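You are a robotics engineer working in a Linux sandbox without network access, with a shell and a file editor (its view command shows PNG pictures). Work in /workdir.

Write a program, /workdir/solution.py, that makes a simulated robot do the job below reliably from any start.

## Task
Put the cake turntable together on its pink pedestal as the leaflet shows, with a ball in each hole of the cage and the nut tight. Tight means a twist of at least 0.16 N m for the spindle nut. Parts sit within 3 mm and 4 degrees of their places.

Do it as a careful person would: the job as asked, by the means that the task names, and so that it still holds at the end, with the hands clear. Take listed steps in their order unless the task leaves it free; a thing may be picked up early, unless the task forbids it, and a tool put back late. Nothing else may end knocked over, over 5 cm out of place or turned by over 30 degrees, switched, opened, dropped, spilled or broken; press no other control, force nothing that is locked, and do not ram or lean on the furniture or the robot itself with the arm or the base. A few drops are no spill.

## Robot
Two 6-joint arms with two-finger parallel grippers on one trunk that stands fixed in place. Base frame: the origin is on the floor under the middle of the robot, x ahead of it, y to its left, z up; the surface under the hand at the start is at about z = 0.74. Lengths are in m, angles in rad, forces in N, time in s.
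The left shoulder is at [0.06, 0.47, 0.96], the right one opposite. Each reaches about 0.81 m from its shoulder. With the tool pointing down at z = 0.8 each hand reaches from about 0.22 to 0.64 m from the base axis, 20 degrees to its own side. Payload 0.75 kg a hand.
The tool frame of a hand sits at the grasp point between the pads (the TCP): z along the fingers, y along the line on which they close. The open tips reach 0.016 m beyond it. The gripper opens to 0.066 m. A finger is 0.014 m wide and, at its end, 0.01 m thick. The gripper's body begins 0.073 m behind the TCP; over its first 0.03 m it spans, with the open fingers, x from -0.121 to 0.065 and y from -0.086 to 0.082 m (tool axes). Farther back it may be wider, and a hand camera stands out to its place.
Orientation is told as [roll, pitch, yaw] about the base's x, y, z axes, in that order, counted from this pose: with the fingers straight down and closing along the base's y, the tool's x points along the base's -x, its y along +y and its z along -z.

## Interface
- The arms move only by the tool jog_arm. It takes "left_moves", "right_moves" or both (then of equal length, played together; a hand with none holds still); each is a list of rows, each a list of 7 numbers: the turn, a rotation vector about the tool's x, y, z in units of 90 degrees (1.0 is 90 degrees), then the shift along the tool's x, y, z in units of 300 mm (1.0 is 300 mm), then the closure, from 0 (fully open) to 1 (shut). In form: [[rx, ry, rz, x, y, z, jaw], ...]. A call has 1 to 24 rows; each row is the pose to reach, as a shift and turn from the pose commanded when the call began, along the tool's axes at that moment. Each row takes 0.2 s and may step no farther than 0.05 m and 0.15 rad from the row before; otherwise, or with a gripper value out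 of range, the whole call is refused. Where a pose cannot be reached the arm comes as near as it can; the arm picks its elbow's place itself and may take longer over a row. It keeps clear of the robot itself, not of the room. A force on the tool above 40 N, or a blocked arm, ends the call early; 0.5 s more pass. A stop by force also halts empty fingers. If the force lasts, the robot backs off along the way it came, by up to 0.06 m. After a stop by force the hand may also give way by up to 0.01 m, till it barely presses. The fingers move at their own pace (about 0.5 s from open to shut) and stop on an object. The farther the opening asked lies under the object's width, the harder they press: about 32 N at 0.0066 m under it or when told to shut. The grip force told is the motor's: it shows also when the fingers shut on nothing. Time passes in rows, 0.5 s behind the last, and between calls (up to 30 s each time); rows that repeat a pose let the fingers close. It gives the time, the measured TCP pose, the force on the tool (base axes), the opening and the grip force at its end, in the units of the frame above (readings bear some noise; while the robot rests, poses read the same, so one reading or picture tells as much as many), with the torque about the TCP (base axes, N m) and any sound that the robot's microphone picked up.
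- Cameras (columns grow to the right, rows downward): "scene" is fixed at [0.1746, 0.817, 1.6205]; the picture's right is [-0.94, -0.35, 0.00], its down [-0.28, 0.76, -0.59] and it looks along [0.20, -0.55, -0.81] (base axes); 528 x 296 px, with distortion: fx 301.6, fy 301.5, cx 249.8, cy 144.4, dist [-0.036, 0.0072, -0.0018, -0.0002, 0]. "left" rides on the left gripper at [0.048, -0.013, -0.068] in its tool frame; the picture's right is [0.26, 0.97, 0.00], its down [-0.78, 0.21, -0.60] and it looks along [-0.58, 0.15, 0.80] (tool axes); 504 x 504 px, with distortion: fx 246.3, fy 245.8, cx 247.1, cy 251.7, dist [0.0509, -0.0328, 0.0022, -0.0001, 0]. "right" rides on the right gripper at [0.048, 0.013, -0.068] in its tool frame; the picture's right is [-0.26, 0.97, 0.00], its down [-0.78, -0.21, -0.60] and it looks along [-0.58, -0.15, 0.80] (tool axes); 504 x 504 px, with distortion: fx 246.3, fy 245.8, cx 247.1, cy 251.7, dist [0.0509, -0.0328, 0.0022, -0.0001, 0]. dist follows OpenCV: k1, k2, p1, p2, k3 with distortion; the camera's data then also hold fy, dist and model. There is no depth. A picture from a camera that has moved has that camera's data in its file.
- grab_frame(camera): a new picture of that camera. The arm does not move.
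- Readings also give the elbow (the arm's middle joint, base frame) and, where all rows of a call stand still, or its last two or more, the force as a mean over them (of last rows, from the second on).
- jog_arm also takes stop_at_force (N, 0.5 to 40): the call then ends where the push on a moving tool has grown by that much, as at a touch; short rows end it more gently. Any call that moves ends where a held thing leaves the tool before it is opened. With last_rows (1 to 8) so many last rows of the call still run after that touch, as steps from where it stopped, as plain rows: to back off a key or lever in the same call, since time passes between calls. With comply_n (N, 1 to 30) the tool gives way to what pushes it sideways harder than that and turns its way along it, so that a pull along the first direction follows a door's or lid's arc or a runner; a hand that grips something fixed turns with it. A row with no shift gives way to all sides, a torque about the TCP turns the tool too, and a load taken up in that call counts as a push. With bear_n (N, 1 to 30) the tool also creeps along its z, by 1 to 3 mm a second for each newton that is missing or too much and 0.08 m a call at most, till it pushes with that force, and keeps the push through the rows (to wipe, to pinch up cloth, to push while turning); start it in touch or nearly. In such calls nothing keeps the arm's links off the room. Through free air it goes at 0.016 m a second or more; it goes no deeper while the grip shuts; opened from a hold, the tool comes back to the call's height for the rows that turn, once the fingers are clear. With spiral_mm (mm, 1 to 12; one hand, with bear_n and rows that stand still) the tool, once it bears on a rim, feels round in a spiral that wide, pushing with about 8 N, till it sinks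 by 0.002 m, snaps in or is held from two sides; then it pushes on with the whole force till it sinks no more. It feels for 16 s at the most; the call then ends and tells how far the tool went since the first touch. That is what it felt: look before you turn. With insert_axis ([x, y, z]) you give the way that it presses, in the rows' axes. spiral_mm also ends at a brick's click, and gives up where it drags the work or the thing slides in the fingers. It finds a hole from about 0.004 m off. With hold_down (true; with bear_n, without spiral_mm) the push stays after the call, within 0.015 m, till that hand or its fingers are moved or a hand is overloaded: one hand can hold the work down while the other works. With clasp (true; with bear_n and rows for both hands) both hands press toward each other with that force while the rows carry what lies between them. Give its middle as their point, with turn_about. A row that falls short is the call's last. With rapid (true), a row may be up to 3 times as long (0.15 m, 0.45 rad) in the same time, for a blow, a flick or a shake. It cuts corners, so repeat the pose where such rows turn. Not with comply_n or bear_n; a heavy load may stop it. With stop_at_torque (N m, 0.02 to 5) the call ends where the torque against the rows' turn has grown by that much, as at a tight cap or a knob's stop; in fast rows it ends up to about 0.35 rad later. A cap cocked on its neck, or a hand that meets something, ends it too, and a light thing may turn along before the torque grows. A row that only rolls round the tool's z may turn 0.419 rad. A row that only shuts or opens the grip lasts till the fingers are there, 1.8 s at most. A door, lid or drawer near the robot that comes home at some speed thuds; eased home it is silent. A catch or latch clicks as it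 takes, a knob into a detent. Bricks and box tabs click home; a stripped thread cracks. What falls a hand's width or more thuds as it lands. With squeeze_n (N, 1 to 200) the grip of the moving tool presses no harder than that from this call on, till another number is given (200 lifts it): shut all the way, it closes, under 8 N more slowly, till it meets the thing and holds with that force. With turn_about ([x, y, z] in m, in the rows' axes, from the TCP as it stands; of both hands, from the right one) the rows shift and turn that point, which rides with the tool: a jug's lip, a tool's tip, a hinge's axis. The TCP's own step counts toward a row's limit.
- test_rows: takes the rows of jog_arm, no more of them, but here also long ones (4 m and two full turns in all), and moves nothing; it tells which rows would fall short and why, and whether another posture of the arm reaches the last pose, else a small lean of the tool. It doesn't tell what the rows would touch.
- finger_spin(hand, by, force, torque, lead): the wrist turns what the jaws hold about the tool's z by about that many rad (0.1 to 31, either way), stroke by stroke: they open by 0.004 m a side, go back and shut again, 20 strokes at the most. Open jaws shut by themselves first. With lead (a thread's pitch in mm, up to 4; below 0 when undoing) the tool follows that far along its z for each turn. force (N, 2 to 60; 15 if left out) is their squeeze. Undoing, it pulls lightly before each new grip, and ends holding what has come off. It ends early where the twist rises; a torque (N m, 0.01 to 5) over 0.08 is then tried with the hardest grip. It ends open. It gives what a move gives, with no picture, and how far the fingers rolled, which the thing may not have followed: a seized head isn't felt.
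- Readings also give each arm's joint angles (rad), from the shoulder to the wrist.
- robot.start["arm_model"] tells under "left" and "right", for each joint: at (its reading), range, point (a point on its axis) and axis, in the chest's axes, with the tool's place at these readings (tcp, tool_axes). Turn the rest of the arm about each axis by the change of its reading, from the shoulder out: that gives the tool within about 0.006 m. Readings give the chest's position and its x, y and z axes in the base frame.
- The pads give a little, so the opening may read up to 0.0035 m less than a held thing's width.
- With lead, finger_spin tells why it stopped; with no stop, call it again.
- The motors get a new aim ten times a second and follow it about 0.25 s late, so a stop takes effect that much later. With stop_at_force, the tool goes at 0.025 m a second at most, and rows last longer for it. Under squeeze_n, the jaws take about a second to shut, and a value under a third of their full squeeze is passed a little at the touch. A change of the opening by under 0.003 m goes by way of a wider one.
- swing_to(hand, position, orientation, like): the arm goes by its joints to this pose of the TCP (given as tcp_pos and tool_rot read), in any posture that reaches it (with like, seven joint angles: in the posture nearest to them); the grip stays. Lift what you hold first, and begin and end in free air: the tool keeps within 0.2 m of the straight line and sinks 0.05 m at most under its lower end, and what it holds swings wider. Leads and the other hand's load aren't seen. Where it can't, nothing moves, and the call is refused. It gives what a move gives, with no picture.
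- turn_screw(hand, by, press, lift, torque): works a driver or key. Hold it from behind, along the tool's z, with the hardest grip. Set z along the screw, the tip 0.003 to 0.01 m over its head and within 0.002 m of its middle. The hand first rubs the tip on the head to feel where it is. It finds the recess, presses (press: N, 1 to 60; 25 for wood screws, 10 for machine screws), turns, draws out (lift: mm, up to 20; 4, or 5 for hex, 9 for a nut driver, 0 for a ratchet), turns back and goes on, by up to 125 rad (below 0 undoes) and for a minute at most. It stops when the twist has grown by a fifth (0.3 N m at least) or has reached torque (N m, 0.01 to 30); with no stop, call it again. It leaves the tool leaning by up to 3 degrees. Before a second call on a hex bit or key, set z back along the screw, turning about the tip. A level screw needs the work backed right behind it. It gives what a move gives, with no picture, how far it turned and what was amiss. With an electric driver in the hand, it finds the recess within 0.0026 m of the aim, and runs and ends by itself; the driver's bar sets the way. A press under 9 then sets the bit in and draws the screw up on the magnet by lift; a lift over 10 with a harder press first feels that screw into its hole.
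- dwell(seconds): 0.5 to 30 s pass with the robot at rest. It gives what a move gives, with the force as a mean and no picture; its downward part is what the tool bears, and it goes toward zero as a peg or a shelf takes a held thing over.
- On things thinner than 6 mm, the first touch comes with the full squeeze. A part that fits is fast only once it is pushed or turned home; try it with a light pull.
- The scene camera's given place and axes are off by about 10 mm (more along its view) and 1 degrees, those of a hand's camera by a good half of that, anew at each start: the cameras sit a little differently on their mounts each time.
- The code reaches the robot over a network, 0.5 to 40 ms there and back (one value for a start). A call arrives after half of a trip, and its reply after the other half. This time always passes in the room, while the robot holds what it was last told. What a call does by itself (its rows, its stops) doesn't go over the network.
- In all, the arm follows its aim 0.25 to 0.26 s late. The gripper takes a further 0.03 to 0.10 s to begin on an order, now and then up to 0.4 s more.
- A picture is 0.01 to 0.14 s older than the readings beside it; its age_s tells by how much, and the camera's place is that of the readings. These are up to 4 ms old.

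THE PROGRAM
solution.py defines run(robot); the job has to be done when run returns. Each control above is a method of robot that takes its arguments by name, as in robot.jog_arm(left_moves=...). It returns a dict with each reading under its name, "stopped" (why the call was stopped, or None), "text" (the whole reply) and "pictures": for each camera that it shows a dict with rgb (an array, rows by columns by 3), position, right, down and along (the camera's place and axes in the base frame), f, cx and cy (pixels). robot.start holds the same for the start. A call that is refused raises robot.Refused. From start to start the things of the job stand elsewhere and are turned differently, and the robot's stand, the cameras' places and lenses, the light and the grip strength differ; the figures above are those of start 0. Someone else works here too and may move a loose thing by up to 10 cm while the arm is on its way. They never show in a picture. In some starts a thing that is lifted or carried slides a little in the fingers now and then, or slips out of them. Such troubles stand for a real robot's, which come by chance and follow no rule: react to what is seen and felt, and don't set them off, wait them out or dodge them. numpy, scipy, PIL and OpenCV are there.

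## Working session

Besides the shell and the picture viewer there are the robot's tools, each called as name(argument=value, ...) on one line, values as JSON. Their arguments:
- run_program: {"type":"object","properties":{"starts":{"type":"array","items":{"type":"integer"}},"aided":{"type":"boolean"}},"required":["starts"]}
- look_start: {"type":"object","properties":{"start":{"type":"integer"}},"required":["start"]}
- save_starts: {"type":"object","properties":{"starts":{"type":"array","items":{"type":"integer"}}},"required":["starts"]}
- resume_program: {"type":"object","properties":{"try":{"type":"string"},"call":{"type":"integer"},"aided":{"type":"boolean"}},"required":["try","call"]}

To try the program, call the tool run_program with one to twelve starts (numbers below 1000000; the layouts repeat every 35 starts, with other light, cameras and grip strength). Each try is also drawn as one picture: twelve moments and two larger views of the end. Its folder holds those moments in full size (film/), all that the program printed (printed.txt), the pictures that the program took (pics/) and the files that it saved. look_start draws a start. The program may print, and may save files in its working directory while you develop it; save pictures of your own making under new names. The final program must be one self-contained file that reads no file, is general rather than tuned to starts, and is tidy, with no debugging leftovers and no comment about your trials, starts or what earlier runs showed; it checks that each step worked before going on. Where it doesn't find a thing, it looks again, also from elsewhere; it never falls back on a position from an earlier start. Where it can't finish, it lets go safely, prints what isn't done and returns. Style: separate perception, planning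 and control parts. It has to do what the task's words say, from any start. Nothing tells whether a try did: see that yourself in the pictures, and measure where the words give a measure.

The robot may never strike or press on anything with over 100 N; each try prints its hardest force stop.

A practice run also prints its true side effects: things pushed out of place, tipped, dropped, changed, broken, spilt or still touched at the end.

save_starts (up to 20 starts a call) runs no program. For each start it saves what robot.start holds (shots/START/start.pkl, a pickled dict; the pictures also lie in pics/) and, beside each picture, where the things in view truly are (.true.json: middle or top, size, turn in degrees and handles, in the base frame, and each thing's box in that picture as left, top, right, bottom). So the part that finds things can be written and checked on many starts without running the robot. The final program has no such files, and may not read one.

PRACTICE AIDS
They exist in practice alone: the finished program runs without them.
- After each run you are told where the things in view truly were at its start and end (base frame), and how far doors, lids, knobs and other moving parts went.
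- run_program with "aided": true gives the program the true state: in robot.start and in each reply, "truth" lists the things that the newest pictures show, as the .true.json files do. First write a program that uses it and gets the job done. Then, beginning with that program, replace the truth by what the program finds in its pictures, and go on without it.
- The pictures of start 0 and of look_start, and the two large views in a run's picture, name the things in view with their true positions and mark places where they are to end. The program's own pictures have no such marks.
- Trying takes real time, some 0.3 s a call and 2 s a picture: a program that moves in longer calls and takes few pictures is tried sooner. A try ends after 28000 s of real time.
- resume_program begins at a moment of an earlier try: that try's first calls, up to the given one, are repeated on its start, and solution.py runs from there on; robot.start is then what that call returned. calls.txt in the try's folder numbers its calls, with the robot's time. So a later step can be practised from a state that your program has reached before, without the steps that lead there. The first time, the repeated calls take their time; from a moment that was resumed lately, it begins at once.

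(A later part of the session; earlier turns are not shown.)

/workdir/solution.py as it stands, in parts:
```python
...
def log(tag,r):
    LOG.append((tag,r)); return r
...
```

```bash
cd /workdir; cat > dev/xlib.py <<'E'
import numpy as np, pickle, os, time, sys
from scipy.spatial.transform import Rotation as Rot, Slerp
R0=np.diag([-1.,1,-1])
def rpy2R(r): return Rot.from_euler('xyz',r).as_matrix()@R0
def R2rpy(R): return Rot.from_matrix(R@R0).as_euler('xyz')
def rv(v): return Rot.from_rotvec(v).as_matrix()
def lg(R): return Rot.from_matrix(R).as_rotvec()
SH={'left':np.array([.06,.47,.96]),'right':np.array([.06,-.47,.96])}
SG={'left':-1,'right':1}
L1=np.hypot(.0595,.3); A1=np.arctan2(.0595,.3); L2=.3; L3=.1997
def Rz(a): return rv([0,0,a])
def Ry(a): return rv([0,a,0])
def fk(h,q):
    s=SG[h]; R=Rz(s*q[0])@Ry(q[1]); p=SH[h]+R@[.0595,0,.3]
    R=R@Ry(q[2]); p=p+R@[0,0,L2]
    R=R@Rz(s*q[3])@Ry(q[4])@Rz(s*q[5])
    return p+R@[0,0,L3],R
def ik(h,p,R):
    s=SG[h]; w=p-L3*R[:,2]-SH[h]; az=np.arctan2(w[1],w[0]); r=np.hypot(w[0],w[1]); d=np.linalg.norm(w)
    if d>L1+L2: return None
    e=np.arccos((d*d-L1*L1-L2*L2)/(2*L1*L2)); a=np.arctan2(r,w[2])-np.arctan2(L2*np.sin(e),L1+L2*np.cos(e))
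    q1=a-A1; q2=e+A1
    M=(Rz(az)@Ry(q1+q2)).T@R
    q4=np.arccos(np.clip(M[2,2],-1,1)); q3=np.arctan2(M[1,2],M[0,2]); q5=np.arctan2(M[2,1],-M[2,0])
    if abs(q3)>np.pi/2: q3-=np.sign(q3)*np.pi; q4=-q4; q5-=np.sign(q5)*np.pi
    return np.array([s*az,q1,q2,s*q3,q4,s*q5])
def ori(yaw,tilt=0,roll=0): return Rz(yaw)@Ry(-tilt)@R0@Rz(roll)
def az(h,p): return np.arctan2(p[1]-SH[h][1],p[0]-SH[h][0])
LOG=[]
class Arm:
    def __init__(s,robot,h):
        s.robot=robot; s.h=h; s.r=robot.start; s.jaw=0
        s.p=np.array(s.r[h+'_tcp_pos']); s.R=rpy2R(s.r[h+'_tool_rot'])
    def rec(s,tag,r):
        if 'time' in r: s.r=r
        LOG.append(dict(tag=tag,h=s.h,p=s.p.copy(),R=s.R.copy(),jaw=s.jaw,r=s.r,pic=r.get('pictures'),text=r.get('text'),truth=r.get('truth')))
        if r.get('stopped'): print(tag,'stopped',r['stopped'])
        return r
    def pos(s): return np.array(s.r[s.h+'_tcp_pos'])
    def rot(s): return rpy2R(s.r[s.h+'_tool_rot'])
    def swing(s,p,R):
        r=s.robot.swing_to(hand=s.h,position=[float(x) for x in p],orientation=[float(x) for x in R2rpy(R)])
        s.p=np.array(p,float); s.R=R; return s.rec('swing',r)
    def rows(s,poses,jaw=None,tag='jog',**kw):
        if jaw is not None: s.jaw=jaw
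        rows=[[float(x) for x in np.r_[lg(s.R.T@R)/(np.pi/2),s.R.T@(p-s.p)/.3,s.jaw]] for p,R in poses]
        r=s.robot.jog_arm(**{s.h+'_moves':rows},**kw)
        s.p,s.R=np.array(poses[-1][0],float),poses[-1][1]
        return s.rec(tag,r)
    def go(s,p,R=None,jaw=None,step=.03,hold=0,**kw):
        R=s.R if R is None else R; p=np.array(p,float)
        w=lg(s.R.T@R); n=int(max(1,np.ceil(np.linalg.norm(p-s.p)/step),np.ceil(np.linalg.norm(w)/.12)))
        P=[(s.p+(p-s.p)*i/n,s.R@rv(w*i/n)) for i in range(1,n+1)]+[(p,R)]*hold
        for i in range(0,len(P),24): r=s.rows(P[i:i+24],jaw,**kw)
        return r
    def pic(s,tag,cam=None):
        return s.rec('pic '+tag,s.robot.grab_frame(camera=cam or s.h))
def thing(robot,n): return [np.array(t['centre']) for t in robot.start['truth'] if n in t['name']]
def save(): pickle.dump(LOG,open('log.pkl','wb'))
E
cat > dev/x2.py <<'E'
def run(robot):
  try:
    L=Arm(robot,'left'); Rr=Arm(robot,'right')
    Rr.swing([.33,-.3,1.0],ori(.5))
    ped=thing(robot,'pedestal')[0]; pl=thing(robot,'platter')[0]; bush=thing(robot,'bush')[0]; nut=thing(robot,'nut')[0]; cage=thing(robot,'cage')[0]
    a=az('left',ped); u=np.array([np.cos(a),np.sin(a),0])
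    top=np.r_[ped[:2],.85]
    L.swing(top+[0,0,.12],ori(a))
    for j in (0,.5,.75,1):
        L.go(L.p,jaw=j,hold=3); L.pic('jaw%g'%j)
    L.go(top+[0,0,.05]-.03*u,jaw=0,hold=2); L.pic('ped')
    L.go(top+[0,0,.01],hold=2); L.pic('ped')
    L.go(top+[0,0,.04]); L.go(top+[0,0,.0]-.05*u,ori(a,.5),hold=2); L.pic('ped side')
    L.go(top+[0,0,-.015]-.03*u,ori(a,.6),hold=2); L.pic('ped side')
    L.go(top+[0,0,.1]-.03*u,ori(a,0))
    for n,c,zt in (('bush',bush,.80),('nut',nut,.785)):
        a=az('left',c); u=np.array([np.cos(a),np.sin(a),0])
        L.go(np.r_[c[:2],.92],ori(a)); L.go(np.r_[c[:2],zt+.02],hold=2); L.pic(n)
        L.go(np.r_[c[:2],zt+.01]+.01*u,ori(a,-.4),hold=2); L.pic(n)
        L.go(np.r_[c[:2],zt]-.02*u,ori(a,.3),hold=2); L.pic(n)
        L.go(np.r_[c[:2],.92],ori(a))
    a=az('left',pl); u=np.array([np.cos(a),np.sin(a),0])
    L.go(np.r_[pl[:2],.93]-.1*u,ori(a),hold=2); L.pic('platter')
    L.go(np.r_[pl[:2],.84]-.13*u,ori(a),hold=2); L.pic('platter')
    L.go(np.r_[pl[:2],.84]-.15*u,ori(a,.7),hold=2); L.pic('platter')
    L.go(np.r_[pl[:2],.785]-.15*u,ori(a,.75),hold=2); L.pic('platter')
    L.go(np.r_[pl[:2],.93]-.15*u,ori(a,0))
    for n in ('cage','disc'):
        c=thing(robot,n)[0]; a=az('right',c); u=np.array([np.cos(a),np.sin(a),0])
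        Rr.go(np.r_[c[:2],.93]-.12*u,ori(a,.1),hold=2); Rr.pic(n)
        Rr.go(np.r_[c[:2],.83]-.10*u,ori(a,.15),hold=2); Rr.pic(n)
        Rr.go(np.r_[c[:2],.80]-.01*u,ori(a,.55),hold=2); Rr.pic(n)
        Rr.go(np.r_[c[:2],.785]-.08*u,ori(a,.65),hold=2); Rr.pic(n)
        Rr.go(np.r_[c[:2],.9]-.12*u,ori(a,.2))
  finally: save()
E
cat dev/xlib.py dev/x2.py > solution.py
cat > dev/sheet.py <<'E'
import pickle,sys,cv2,numpy as np
def sheet(ims,out,cols=3,sc=1):
    ims=[cv2.resize(i,None,fx=sc,fy=sc,interpolation=cv2.INTER_CUBIC if sc>1 else cv2.INTER_AREA) if sc!=1 else i for i in ims]
    H=max(i.shape[0] for i in ims);W=max(i.shape[1] for i in ims)
    rows=(len(ims)+cols-1)//cols; S=np.zeros((rows*H,cols*W,3),np.uint8)
    for k,i in enumerate(ims): S[k//cols*H:k//cols*H+i.shape[0],k%cols*W:k%cols*W+i.shape[1]]=i
    cv2.imwrite(out,S)
def pics(run):
    L=pickle.load(open(run+'/log.pkl','rb'))
    return [e for e in L if e['pic']]
if __name__=='__main__':
    P=pics(sys.argv[1]); idx=eval(sys.argv[2]); ims=[]
    for k in idx:
        e=P[k]; im=list(e['pic'].values())[0]['rgb'][:,:,::-1].copy()
        cv2.putText(im,f"{k} {e['tag'][4:]}",(5,20),0,.6,(0,255,255),2); ims.append(im)
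    sheet(ims,'view/a.png',int(sys.argv[3]) if len(sys.argv)>3 else 3,float(sys.argv[4]) if len(sys.argv)>4 else 1)
E
```

```text
(no output)
```

run_program(starts=[0], aided=true)

```text
start 0: the program ran to its end; ended at 62 s after 63 calls; force stops 0; side effects: none; picture: runs/005_start0/film.png
truly, at the start (base frame, m): turntable pedestal middle [0.339, 0.259, 0.794], turned 121.0 degrees; brass bush middle [0.279, 0.496, 0.761], turned -35.0 degrees; ball cage middle [0.38, 0.01, 0.753], turned -90.0 degrees; steel ball middle [0.403, -0.073, 0.753], turned -52.0 degrees; steel ball middle [0.54, 0.161, 0.749], turned -116.0 degrees; steel ball middle [0.445, 0.112, 0.749], turned 119.0 degrees; steel ball middle [0.425, -0.061, 0.753], turned -113.0 degrees; steel ball middle [0.57, -0.13, 0.753], turned -156.0 degrees; steel ball middle [0.386, -0.168, 0.753], turned -80.0 degrees; bearing disc middle [0.54, 0.01, 0.754], turned -90.0 degrees; turntable platter middle [0.505, 0.565, 0.789], turned -90.0 degrees; spindle nut middle [0.338, 0.494, 0.75], turned -76.0 degrees; bearing tray middle [0.46, -0.045, 0.746], turned -90.0 degrees; turntable leaflet middle [0.742, 0.26, 0.873], turned -90.0 degrees
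truly, at the end (base frame, m): turntable pedestal middle [0.339, 0.259, 0.794], turned 121.0 degrees; brass bush middle [0.279, 0.496, 0.761], turned -35.0 degrees; ball cage middle [0.376, 0.01, 0.753], turned -94.0 degrees; steel ball middle [0.403, -0.073, 0.753], turned -52.0 degrees; steel ball middle [0.54, 0.161, 0.749], turned -116.0 degrees; steel ball middle [0.425, -0.061, 0.753], turned -113.0 degrees; steel ball middle [0.57, -0.13, 0.753], turned -156.0 degrees; bearing disc middle [0.54, 0.01, 0.754], turned -90.0 degrees; turntable platter middle [0.505, 0.565, 0.789], turned -90.0 degrees; spindle nut middle [0.338, 0.494, 0.75], turned -76.0 degrees; bearing tray middle [0.46, -0.045, 0.746], turned -90.0 degrees; platter tray middle [0.46, 0.565, 0.772], turned -90.0 degrees; turntable leaflet middle [0.742, 0.26, 0.873], turned -90.0 degrees
```

```bash
cd /workdir; python3 dev/sheet.py runs/005_start0 "range(0,12)" 4; cp view/a.png view/b.png; python3 dev/sheet.py runs/005_start0 "range(12,26)" 4
```

```text
(no output)
```

View /workdir/view/b.png

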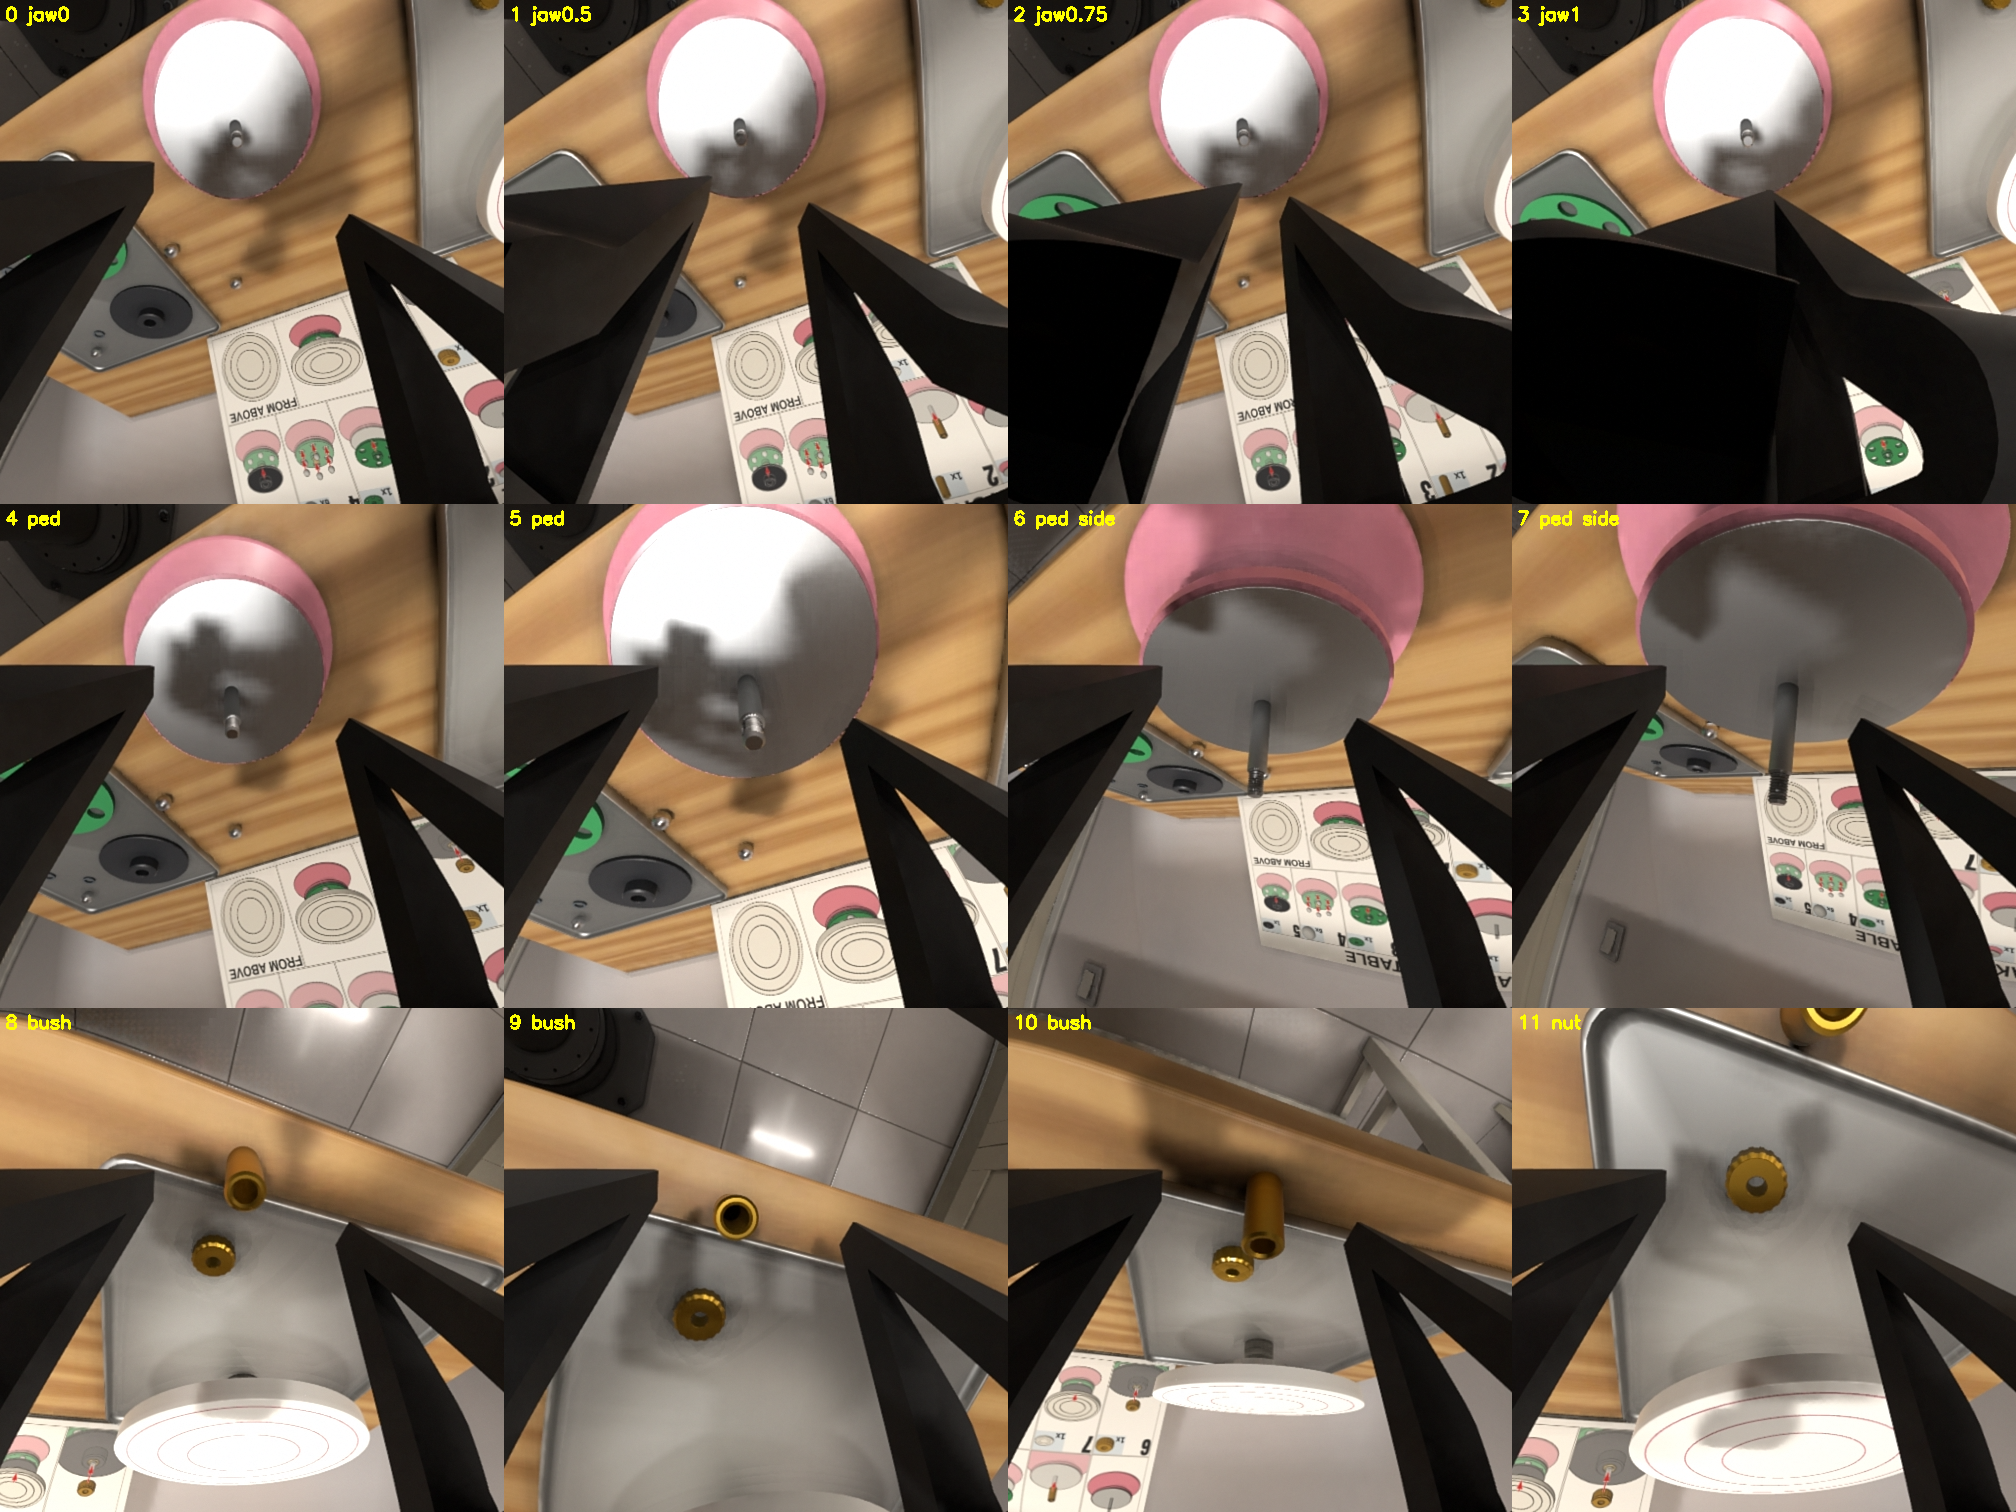

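View /workdir/view/a.png

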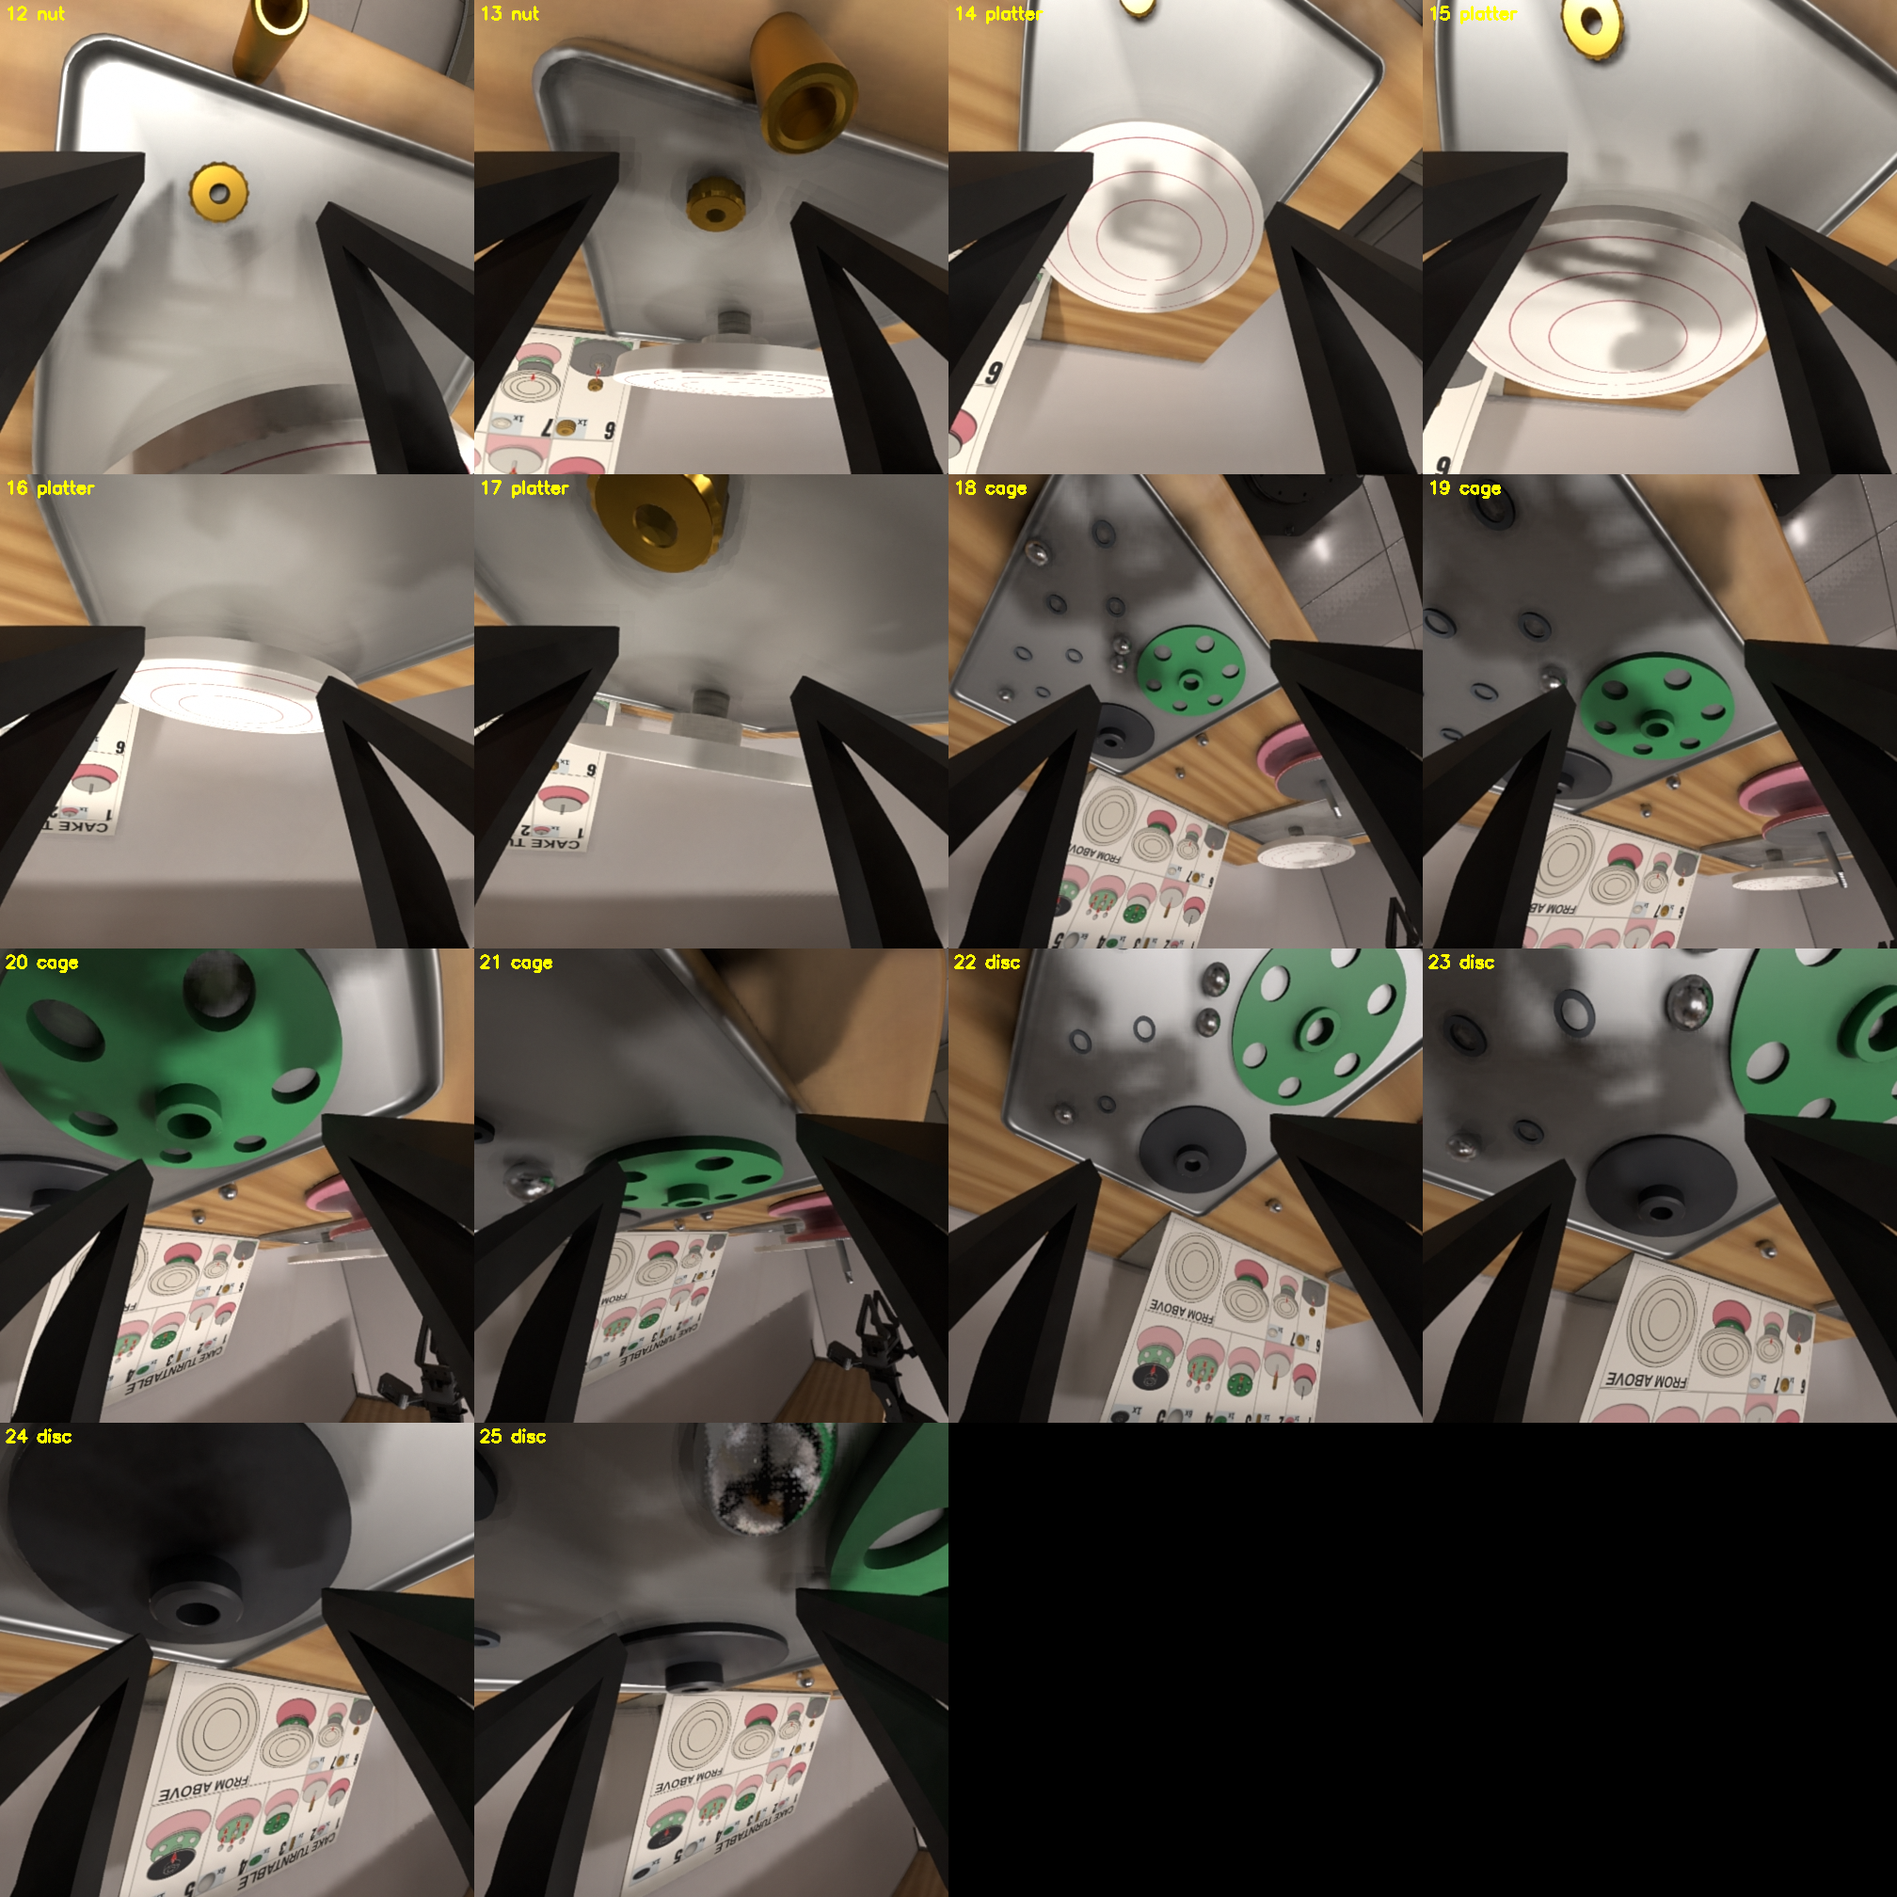

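```bash
cd /workdir; ls runs/005_start0/pics | head -12; python3 - <<'E'
import sys; sys.path.insert(0,'dev')
from xlib import *
np.set_printoptions(precision=1,suppress=True,linewidth=200)
L=pickle.load(open('runs/005_start0/log.pkl','rb'))
P=[e for e in L if e['pic']]
print(P[4]['truth'][0])
for e in L:
    if e['pic']: continue
    h=e['h']; r=e['r']; p=np.array(r[h+'_tcp_pos']); R=rpy2R(r[h+'_tool_rot']); q=np.array(r[h+'_joint angles'])[[0,1,3,4,5,6]]
    qc=ik(h,e['p'],e['R']); qm=ik(h,p,R)
    print(h[0],r['time'],'dp',(p-e['p'])*1e3,'dr',lg(R@e['R'].T)*1e3,'dq',None if qc is None else (qm-qc)*1e3,'q',np.round(qm*57.3),'F',r[h+'_wrist_force'],round(r[h+'_width'],4))
E
```

```text
000_left.json
000_left.png
000_right.json
000_right.png
000_scene.json
000_scene.png
004_left.json
004_left.png
007_left.json
007_left.png
009_left.json
009_left.png
{'name': 'turntable pedestal', 'centre': [0.339, 0.259, 0.794], 'size': [0.17, 0.17, 0.109], 'yaw': 121.0, 'tilt': 0, 'foot_top_z': [0.74, 0.849]}
r 1.7 dp [-0.2  0.9 -6.8] dr [-12.5  22.8  -1. ] dq [ 1.7 22.8 -1.6  1.7  4.8  2.3] q [ 32.  -5. 109.   0.  78.   4.] F [9.2, 6.6, 2.3] 0.0662
l 2.9 dp [-0.3 -0.1 -7.6] dr [16.9 22.3 -1.5] dq [ 0.8 24.7 -3.6 -0.   6.9 -0.7] q [ 37.   2. 106.  -0.  73.  -0.] F [11.3, -8.6, 1.1] 0.0659
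l 4.3 dp [-0.7  0.  -7.8] dr [15.3 23.5 -3.5] dq [ 0.1 23.7 -1.7  2.   6.  -4. ] q [ 37.   2. 107.   0.  73.  -0.] F [8.8, -7.4, 1.0] 0.0659
l 5.9 dp [-0.3 -0.2 -8. ] dr [13.7 19.7 -3.5] dq [ 0.4 22.8  0.1  1.   1.1 -3.3] q [ 37.   2. 107.   0.  73.  -0.] F [10.5, -7.5, 0.5] 0.0327
l 7.5 dp [-0.2  0.4 -8. ] dr [16.1 17.9 -5.5] dq [ 0.6 21.9  1.2 -2.2  0.9 -4.2] q [ 37.   2. 107.  -0.  73.  -0.] F [8.7, -6.4, 0.5] 0.0159
l 9.1 dp [-0.6  0.5 -8.2] dr [16.1 17.9  0.5] dq [ 1.  20.9  3.1 -2.1 -0.1  2.1] q [ 37.   2. 107.  -0.  73.   0.] F [3.5, -3.2, -2.3] 0.0002
l 10.6 dp [-1.4  0.3 -0.8] dr [10.  10.   1.5] dq [ 3.1  6.  -4.3 -2.3 12.3  5.7] q [ 37.   1. 121.  -0.  59.   0.] F [5.6, -3.6, 3.2] 0.066
l 12.0 dp [-6.6  3.6 -2.7] dr [16.3 16.5  1.5] dq [ 4.9 -1.8 14.3 -3.6 10.5  8.6] q [ 37.  10. 118.  -0.  53.   0.] F [-7.3, 6.7, 1.1] 0.066
l 13.0 dp [ -5.2   2.6 -11.8] dr [25.5 27.1  1.4] dq [ 5.3 26.9 10.  -4.4  0.1  9.1] q [ 37.   9. 116.  -0.  58.   1.] F [-0.1, -0.7, -7.8] 0.066
l 14.9 dp [-1.7  0.7 -3.3] dr [14.6 16.5  6.4] dq [  6.6  11.   -5.7 -46.8  16.9  56.9] q [ 37.  -6. 150.  -3.   9.   3.] F [9.0, -6.1, -4.2] 0.066
l 16.1 dp [-1.4 -0.2  0.8] dr [ 3.   4.  -3.5] dq [ 2.9 -6.3 -0.4 -5.1 11.7  4.6] q [ 37.  -1. 150.  -0.  -4.   0.] F [2.5, -1.7, 6.2] 0.066
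l 17.7 dp [-3.9  2.2 -5.2] dr [ 5.4  7.2 -3.5] dq [  1.8  -1.4  20.4  -0.  -10.   -1.6] q [ 37.  -3. 117.  -0.  67.  -0.] F [-8.5, 6.1, -3.0] 0.066
l 19.9 dp [-0.7 -3.1 -4.7] dr [-1.7 13.9  0.8] dq [13.5 15.6  4.8  0.2 -6.4 14.2] q [ -6. -18. 138.   0.  61.   1.] F [9.3, 0.8, 0.9] 0.066
l 21.6 dp [-0.3  0.  -0.5] dr [-2.2  1.8 -1.2] dq [-2.   2.2  0.1  3.4 -0.3 -5.9] q [ -7.  -3. 147.   0.  36.  -0.] F [2.8, 0.2, 5.8] 0.066
l 23.4 dp [-5.5 -0.4 -1.9] dr [ 0.2  6.1 -3.6] dq [ 0.6 -2.5 17.9 -2.4 -9.4 -1.1] q [ -7.  14. 131.  -0.  59.  -0.] F [-8.6, -0.4, 1.2] 0.066
l 25.5 dp [-1.4 -1.  -2.2] dr [-2.  16.9  1.8] dq [  6.8  12.7  -4.8 -19.2   9.2  27.3] q [ -6.  -7. 163.  -1.   7.   2.] F [7.7, 1.9, -5.3] 0.066
l 27.1 dp [-4.1  1.  -6.8] dr [-1.6 13.9 -3.2] dq [ -6.7   9.6  18.   -0.2 -13.6  -9.8] q [ -7. -19. 139.  -0.  61.  -1.] F [-6.0, -0.9, -4.0] 0.066
l 28.1 dp [-3.5 -0.5 -3.8] dr [-1.4 15.9  0.9] dq [0.7 5.8 8.5 0.  1.7 1.6] q [ -5.  -8. 128.   0.  61.   0.] F [-7.9, 0.3, -2.2] 0.066
l 29.8 dp [-0.4  1.4 -2.7] dr [-2.2  1.8 -4.1] dq [ -6.5   9.    1.1   3.4  -8.1 -13.4] q [ -5.   9. 136.   0.  35.  -1.] F [2.3, 0.2, 5.7] 0.066
l 31.6 dp [-4.2 -0.1 -2.9] dr [-0.8 10.  -2.1] dq [-0.4  4.7 10.3 -1.1 -5.1 -1.7] q [ -5.  24. 117.  -0.  62.  -0.] F [-10.6, -1.2, 2.3] 0.066
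l 33.7 dp [-3.  -0.2 -3.5] dr [-1.8 20.9  0.9] dq [-0.1 13.2 -3.  -2.1 10.9  2.8] q [ -5.   6. 152.  -0.   6.   0.] F [7.9, 1.4, -6.0] 0.066
l 35.3 dp [-5.   0.2 -9.8] dr [-0.6 30.1 -1.1] dq [-0.8 21.3 15.1 -2.4 -6.5 -0.8] q [ -5.  -7. 128.  -0.  61.  -0.] F [-0.1, 1.0, -8.4] 0.066
l 36.9 dp [-6.2 -0.8 -5.8] dr [-2.9 13.7 -4.3] dq [-1.4 -2.1 24.2 -0.1 -8.1 -5.7] q [-12.   4. 112.  -0.  65.  -0.] F [-10.3, -3.2, -2.8] 0.066
l 38.6 dp [-1.   0.3 -0.6] dr [-1.   4.9 -4.3] dq [-1.6  1.8  0.1 -0.   3.1 -5.9] q [-12.   9. 124.  -0.  47.  -0.] F [2.6, 0.4, 5.2] 0.066
l 40.8 dp [ 0.4 -0.3 -1.6] dr [ 0.   7.2 -1. ] dq [ 2.6  7.2 -4.3  9.   4.1 -8.6] q [-12.  -2. 157.   1. -14.  -0.] F [4.5, 2.3, 3.2] 0.066
l 42.2 dp [ 0.4  0.1 -2. ] dr [0.4 5.2 1. ] dq [ 1.9  8.5 -4.7  5.   1.2 -2.8] q [-12.  17. 158.   0. -38.  -0.] F [4.4, 2.2, 6.9] 0.066
l 44.2 dp [-4.5 -1.7 -6.1] dr [-2.9 13.7  0.7] dq [ 2.3  3.7 18.8  0.  -8.4  3. ] q [-12.  -4. 122.   0.  63.   0.] F [-9.6, -2.1, -2.3] 0.066
r 46.7 dp [-2.5 -0.2 -7.2] dr [-19.1  12.8  -3.8] dq [ 4.7 17.  -2.4 -0.7  8.3  8.8] q [57. 20. 90. -0. 66.  1.] F [-5.0, -7.2, 0.4] 0.0662
r 48.5 dp [-3.  -0.5 -2.5] dr [-10.5   9.4  -3.5] dq [ 4.4  5.7 -1.8  1.2 10.1  7.3] q [57. 29. 95.  0. 48.  0.] F [0.6, 1.5, 5.2] 0.0662
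r 50.2 dp [-6.  -6.5 -7.7] dr [-22.6  20.2   3.8] dq [  0.5   0.9  18.4  15.8  10.7 -15.5] q [56. 38. 93.  1. 20. -1.] F [-6.0, -8.1, 3.9] 0.0662
r 51.8 dp [ -3.9  -4.8 -16.2] dr [-36.   19.9   3.9] dq [  1.8  32.3  -4.5  69.1  13.2 -72.7] q [ 56.  32. 114.   4.  -1.  -4.] F [6.0, 9.6, -9.8] 0.0662
r 53.4 dp [ -3.5  -5.  -19.8] dr [-31.1  18.3   1.8] dq [  1.2  30.9  21.   -2.4 -15.9   0.5] q [ 56.  19. 100.  -0.  52.   0.] F [0.7, 1.6, -6.5] 0.0662
r 55.3 dp [ -5.   -1.5 -10.7] dr [-12.8  15.5   3.8] dq [  3.7   1.1  32.6   2.  -13.7  -0.2] q [45. 40. 56.  0. 79. -0.] F [-14.0, -14.9, -3.3] 0.0662
r 57.1 dp [-4.4 -1.7 -5.3] dr [-9.2 12.   5.9] dq [ 2.5  1.  15.2  2.7 -1.2 -4.3] q [45. 48. 60.  0. 64. -0.] F [1.0, 0.9, 4.2] 0.0662
r 58.9 dp [ -6.6  -5.1 -10.9] dr [-19.8  19.8   1.6] dq [ 1.6 -1.6 32.  -0.  -2.4  0. ] q [45. 57. 56. -0. 38.  0.] F [-12.8, -12.1, 3.5] 0.0662
r 60.5 dp [ -4.3  -5.6 -21.7] dr [-27.8  30.2  -4.2] dq [-1.5 36.4 -2.4 -1.1  6.9  4.3] q [45. 45. 87. -0. 13.  0.] F [10.7, 10.9, -7.6] 0.0662
r 62.1 dp [ -3.6  -5.4 -25. ] dr [-32.4  28.4  -3.9] dq [ -1.1  31.5  24.4  -3.7 -12.9   3.9] q [45. 39. 68. -0. 65.  0.] F [2.2, 3.0, -6.5] 0.0662
```

```bash
cd /workdir; cat > dev/cam.py <<'E'
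import numpy as np, cv2
from xlib import *
class Cam:
    def __init__(s,pic):
        s.rgb=pic['rgb']; s.p=np.array(pic['position'],float)
        s.R=Rot.from_matrix(np.array([pic['right'],pic['down'],pic['along']]).T).as_matrix()
        s.K=np.array([[pic['f'],0,pic['cx']],[0,pic['fy'],pic['cy']],[0,0,1]]); s.d=np.array(pic['dist'],float)
    def projc(s,X):
        z=np.maximum(X[...,2],1e-4); x=X[...,0]/z;y=X[...,1]/z; r2=np.minimum(x*x+y*y,3); k1,k2,p1,p2,k3=s.d
        f=1+k1*r2+k2*r2*r2
        u=x*f+2*p1*x*y+p2*(r2+2*x*x); v=y*f+p1*(r2+2*y*y)+2*p2*x*y
        return np.stack([s.K[0,0]*u+s.K[0,2],s.K[1,1]*v+s.K[1,2]],-1)
    def proj(s,X): return s.projc((np.asarray(X)-s.p)@s.R)
    def rayc(s,uv):
        n=cv2.undistortPointsIter(np.asarray(uv,float).reshape(-1,1,2),s.K,s.d,None,None,(3,30,1e-9)).reshape(-1,2)
        return np.c_[n,np.ones(len(n))]
def circ(c,r,z,n=90):
    a=np.arange(n)*2*np.pi/n
    return np.c_[c[0]+r*np.cos(a),c[1]+r*np.sin(a),np.full(n,z)]
E
cat > dev/ov.py <<'E'
import sys; sys.path.insert(0,'dev')
from cam import *; from sheet import *
P=pics('runs/005_start0'); ims=[]
for k in [0,5,6,14,18,22]:
    e=P[k]; c=Cam(list(e['pic'].values())[0]); im=c.rgb[:,:,::-1].copy()
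    for t in e['truth']:
        n=t['name'];x=t['centre']
        if 'tray' in n or 'leaf' in n: continue
        zs=[x[2]] if 'steel' in n else t['foot_top_z']
        for i,z in enumerate(zs):
            r=t['size'][0]/2
            if i==1 and ('ped' in n): r=.004
            if i==1 and ('cage' in n or 'disc' in n): r=.016
            if i==0 and 'plat' in n: continue
            X=circ(x,r,z)
            if ((X-c.p)@c.R[:,2]).min()<.02: continue
            cv2.polylines(im,[np.int32(c.proj(X)*8)],True,(255,255,0),1,cv2.LINE_AA,3)
    ims.append(im)
sheet(ims,'view/a.png',3)
E
python3 dev/ov.py
```

```text
(no output)
```

View /workdir/view/a.png

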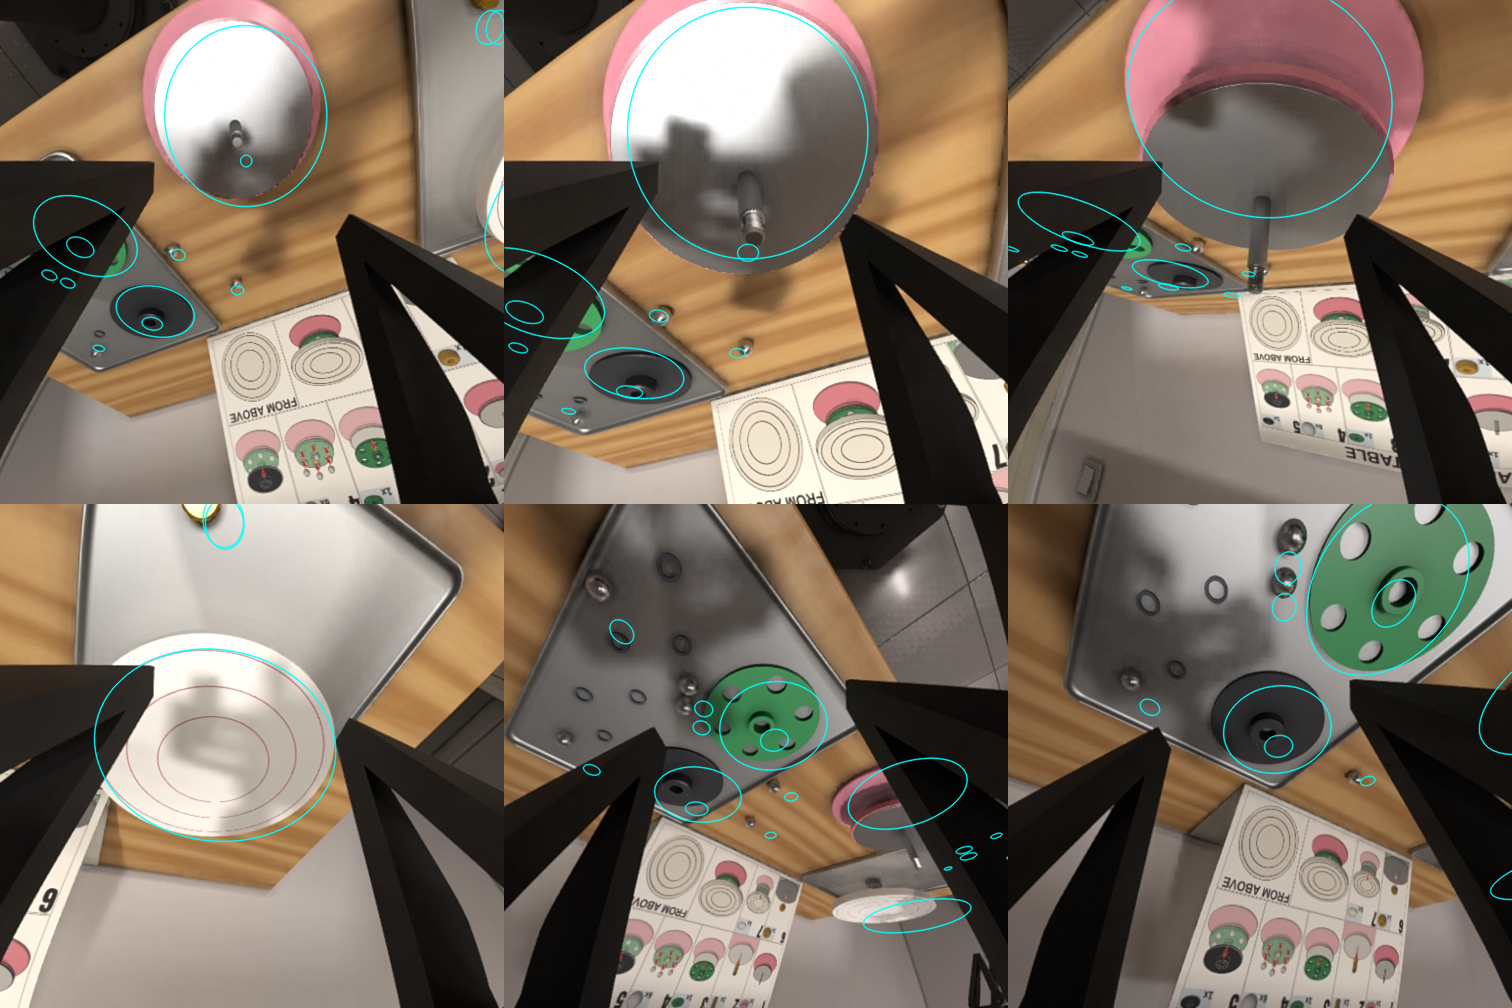

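```bash
cd /workdir; cat > dev/zoom.py <<'E'
import sys; sys.path.insert(0,'dev')
from sheet import *
def crop(im,x,y,w,sc,gam=1):
    c=cv2.getRectSubPix(im,(w,w),(x-.5,y-.5)); c=np.uint8(255*(c/255.)**gam)
    return cv2.resize(c,None,fx=sc,fy=sc,interpolation=cv2.INTER_CUBIC)
if __name__=='__main__':
    P=pics(sys.argv[1]); ims=[]
    for k,x,y,w,*g in eval(sys.argv[2]):
        im=list(P[k]['pic'].values())[0]['rgb'][:,:,::-1].copy()
        c=crop(im,x,y,w,480/w,g[0] if g else 1); cv2.putText(c,f'{k} ({x},{y}) w{w}',(5,20),0,.6,(0,255,255),2); ims.append(c)
    sheet(ims,'view/a.png',int(sys.argv[3]) if len(sys.argv)>3 else 3)
E
python3 dev/zoom.py runs/005_start0 "[(7,270,250,120),(6,370,110,140),(19,410,350,160),(13,350,90,160),(17,250,270,160),(24,210,180,140,.5),(20,200,170,120),(17,190,60,160),(3,250,210,100,.4)]"
```

```text
(no output)
```

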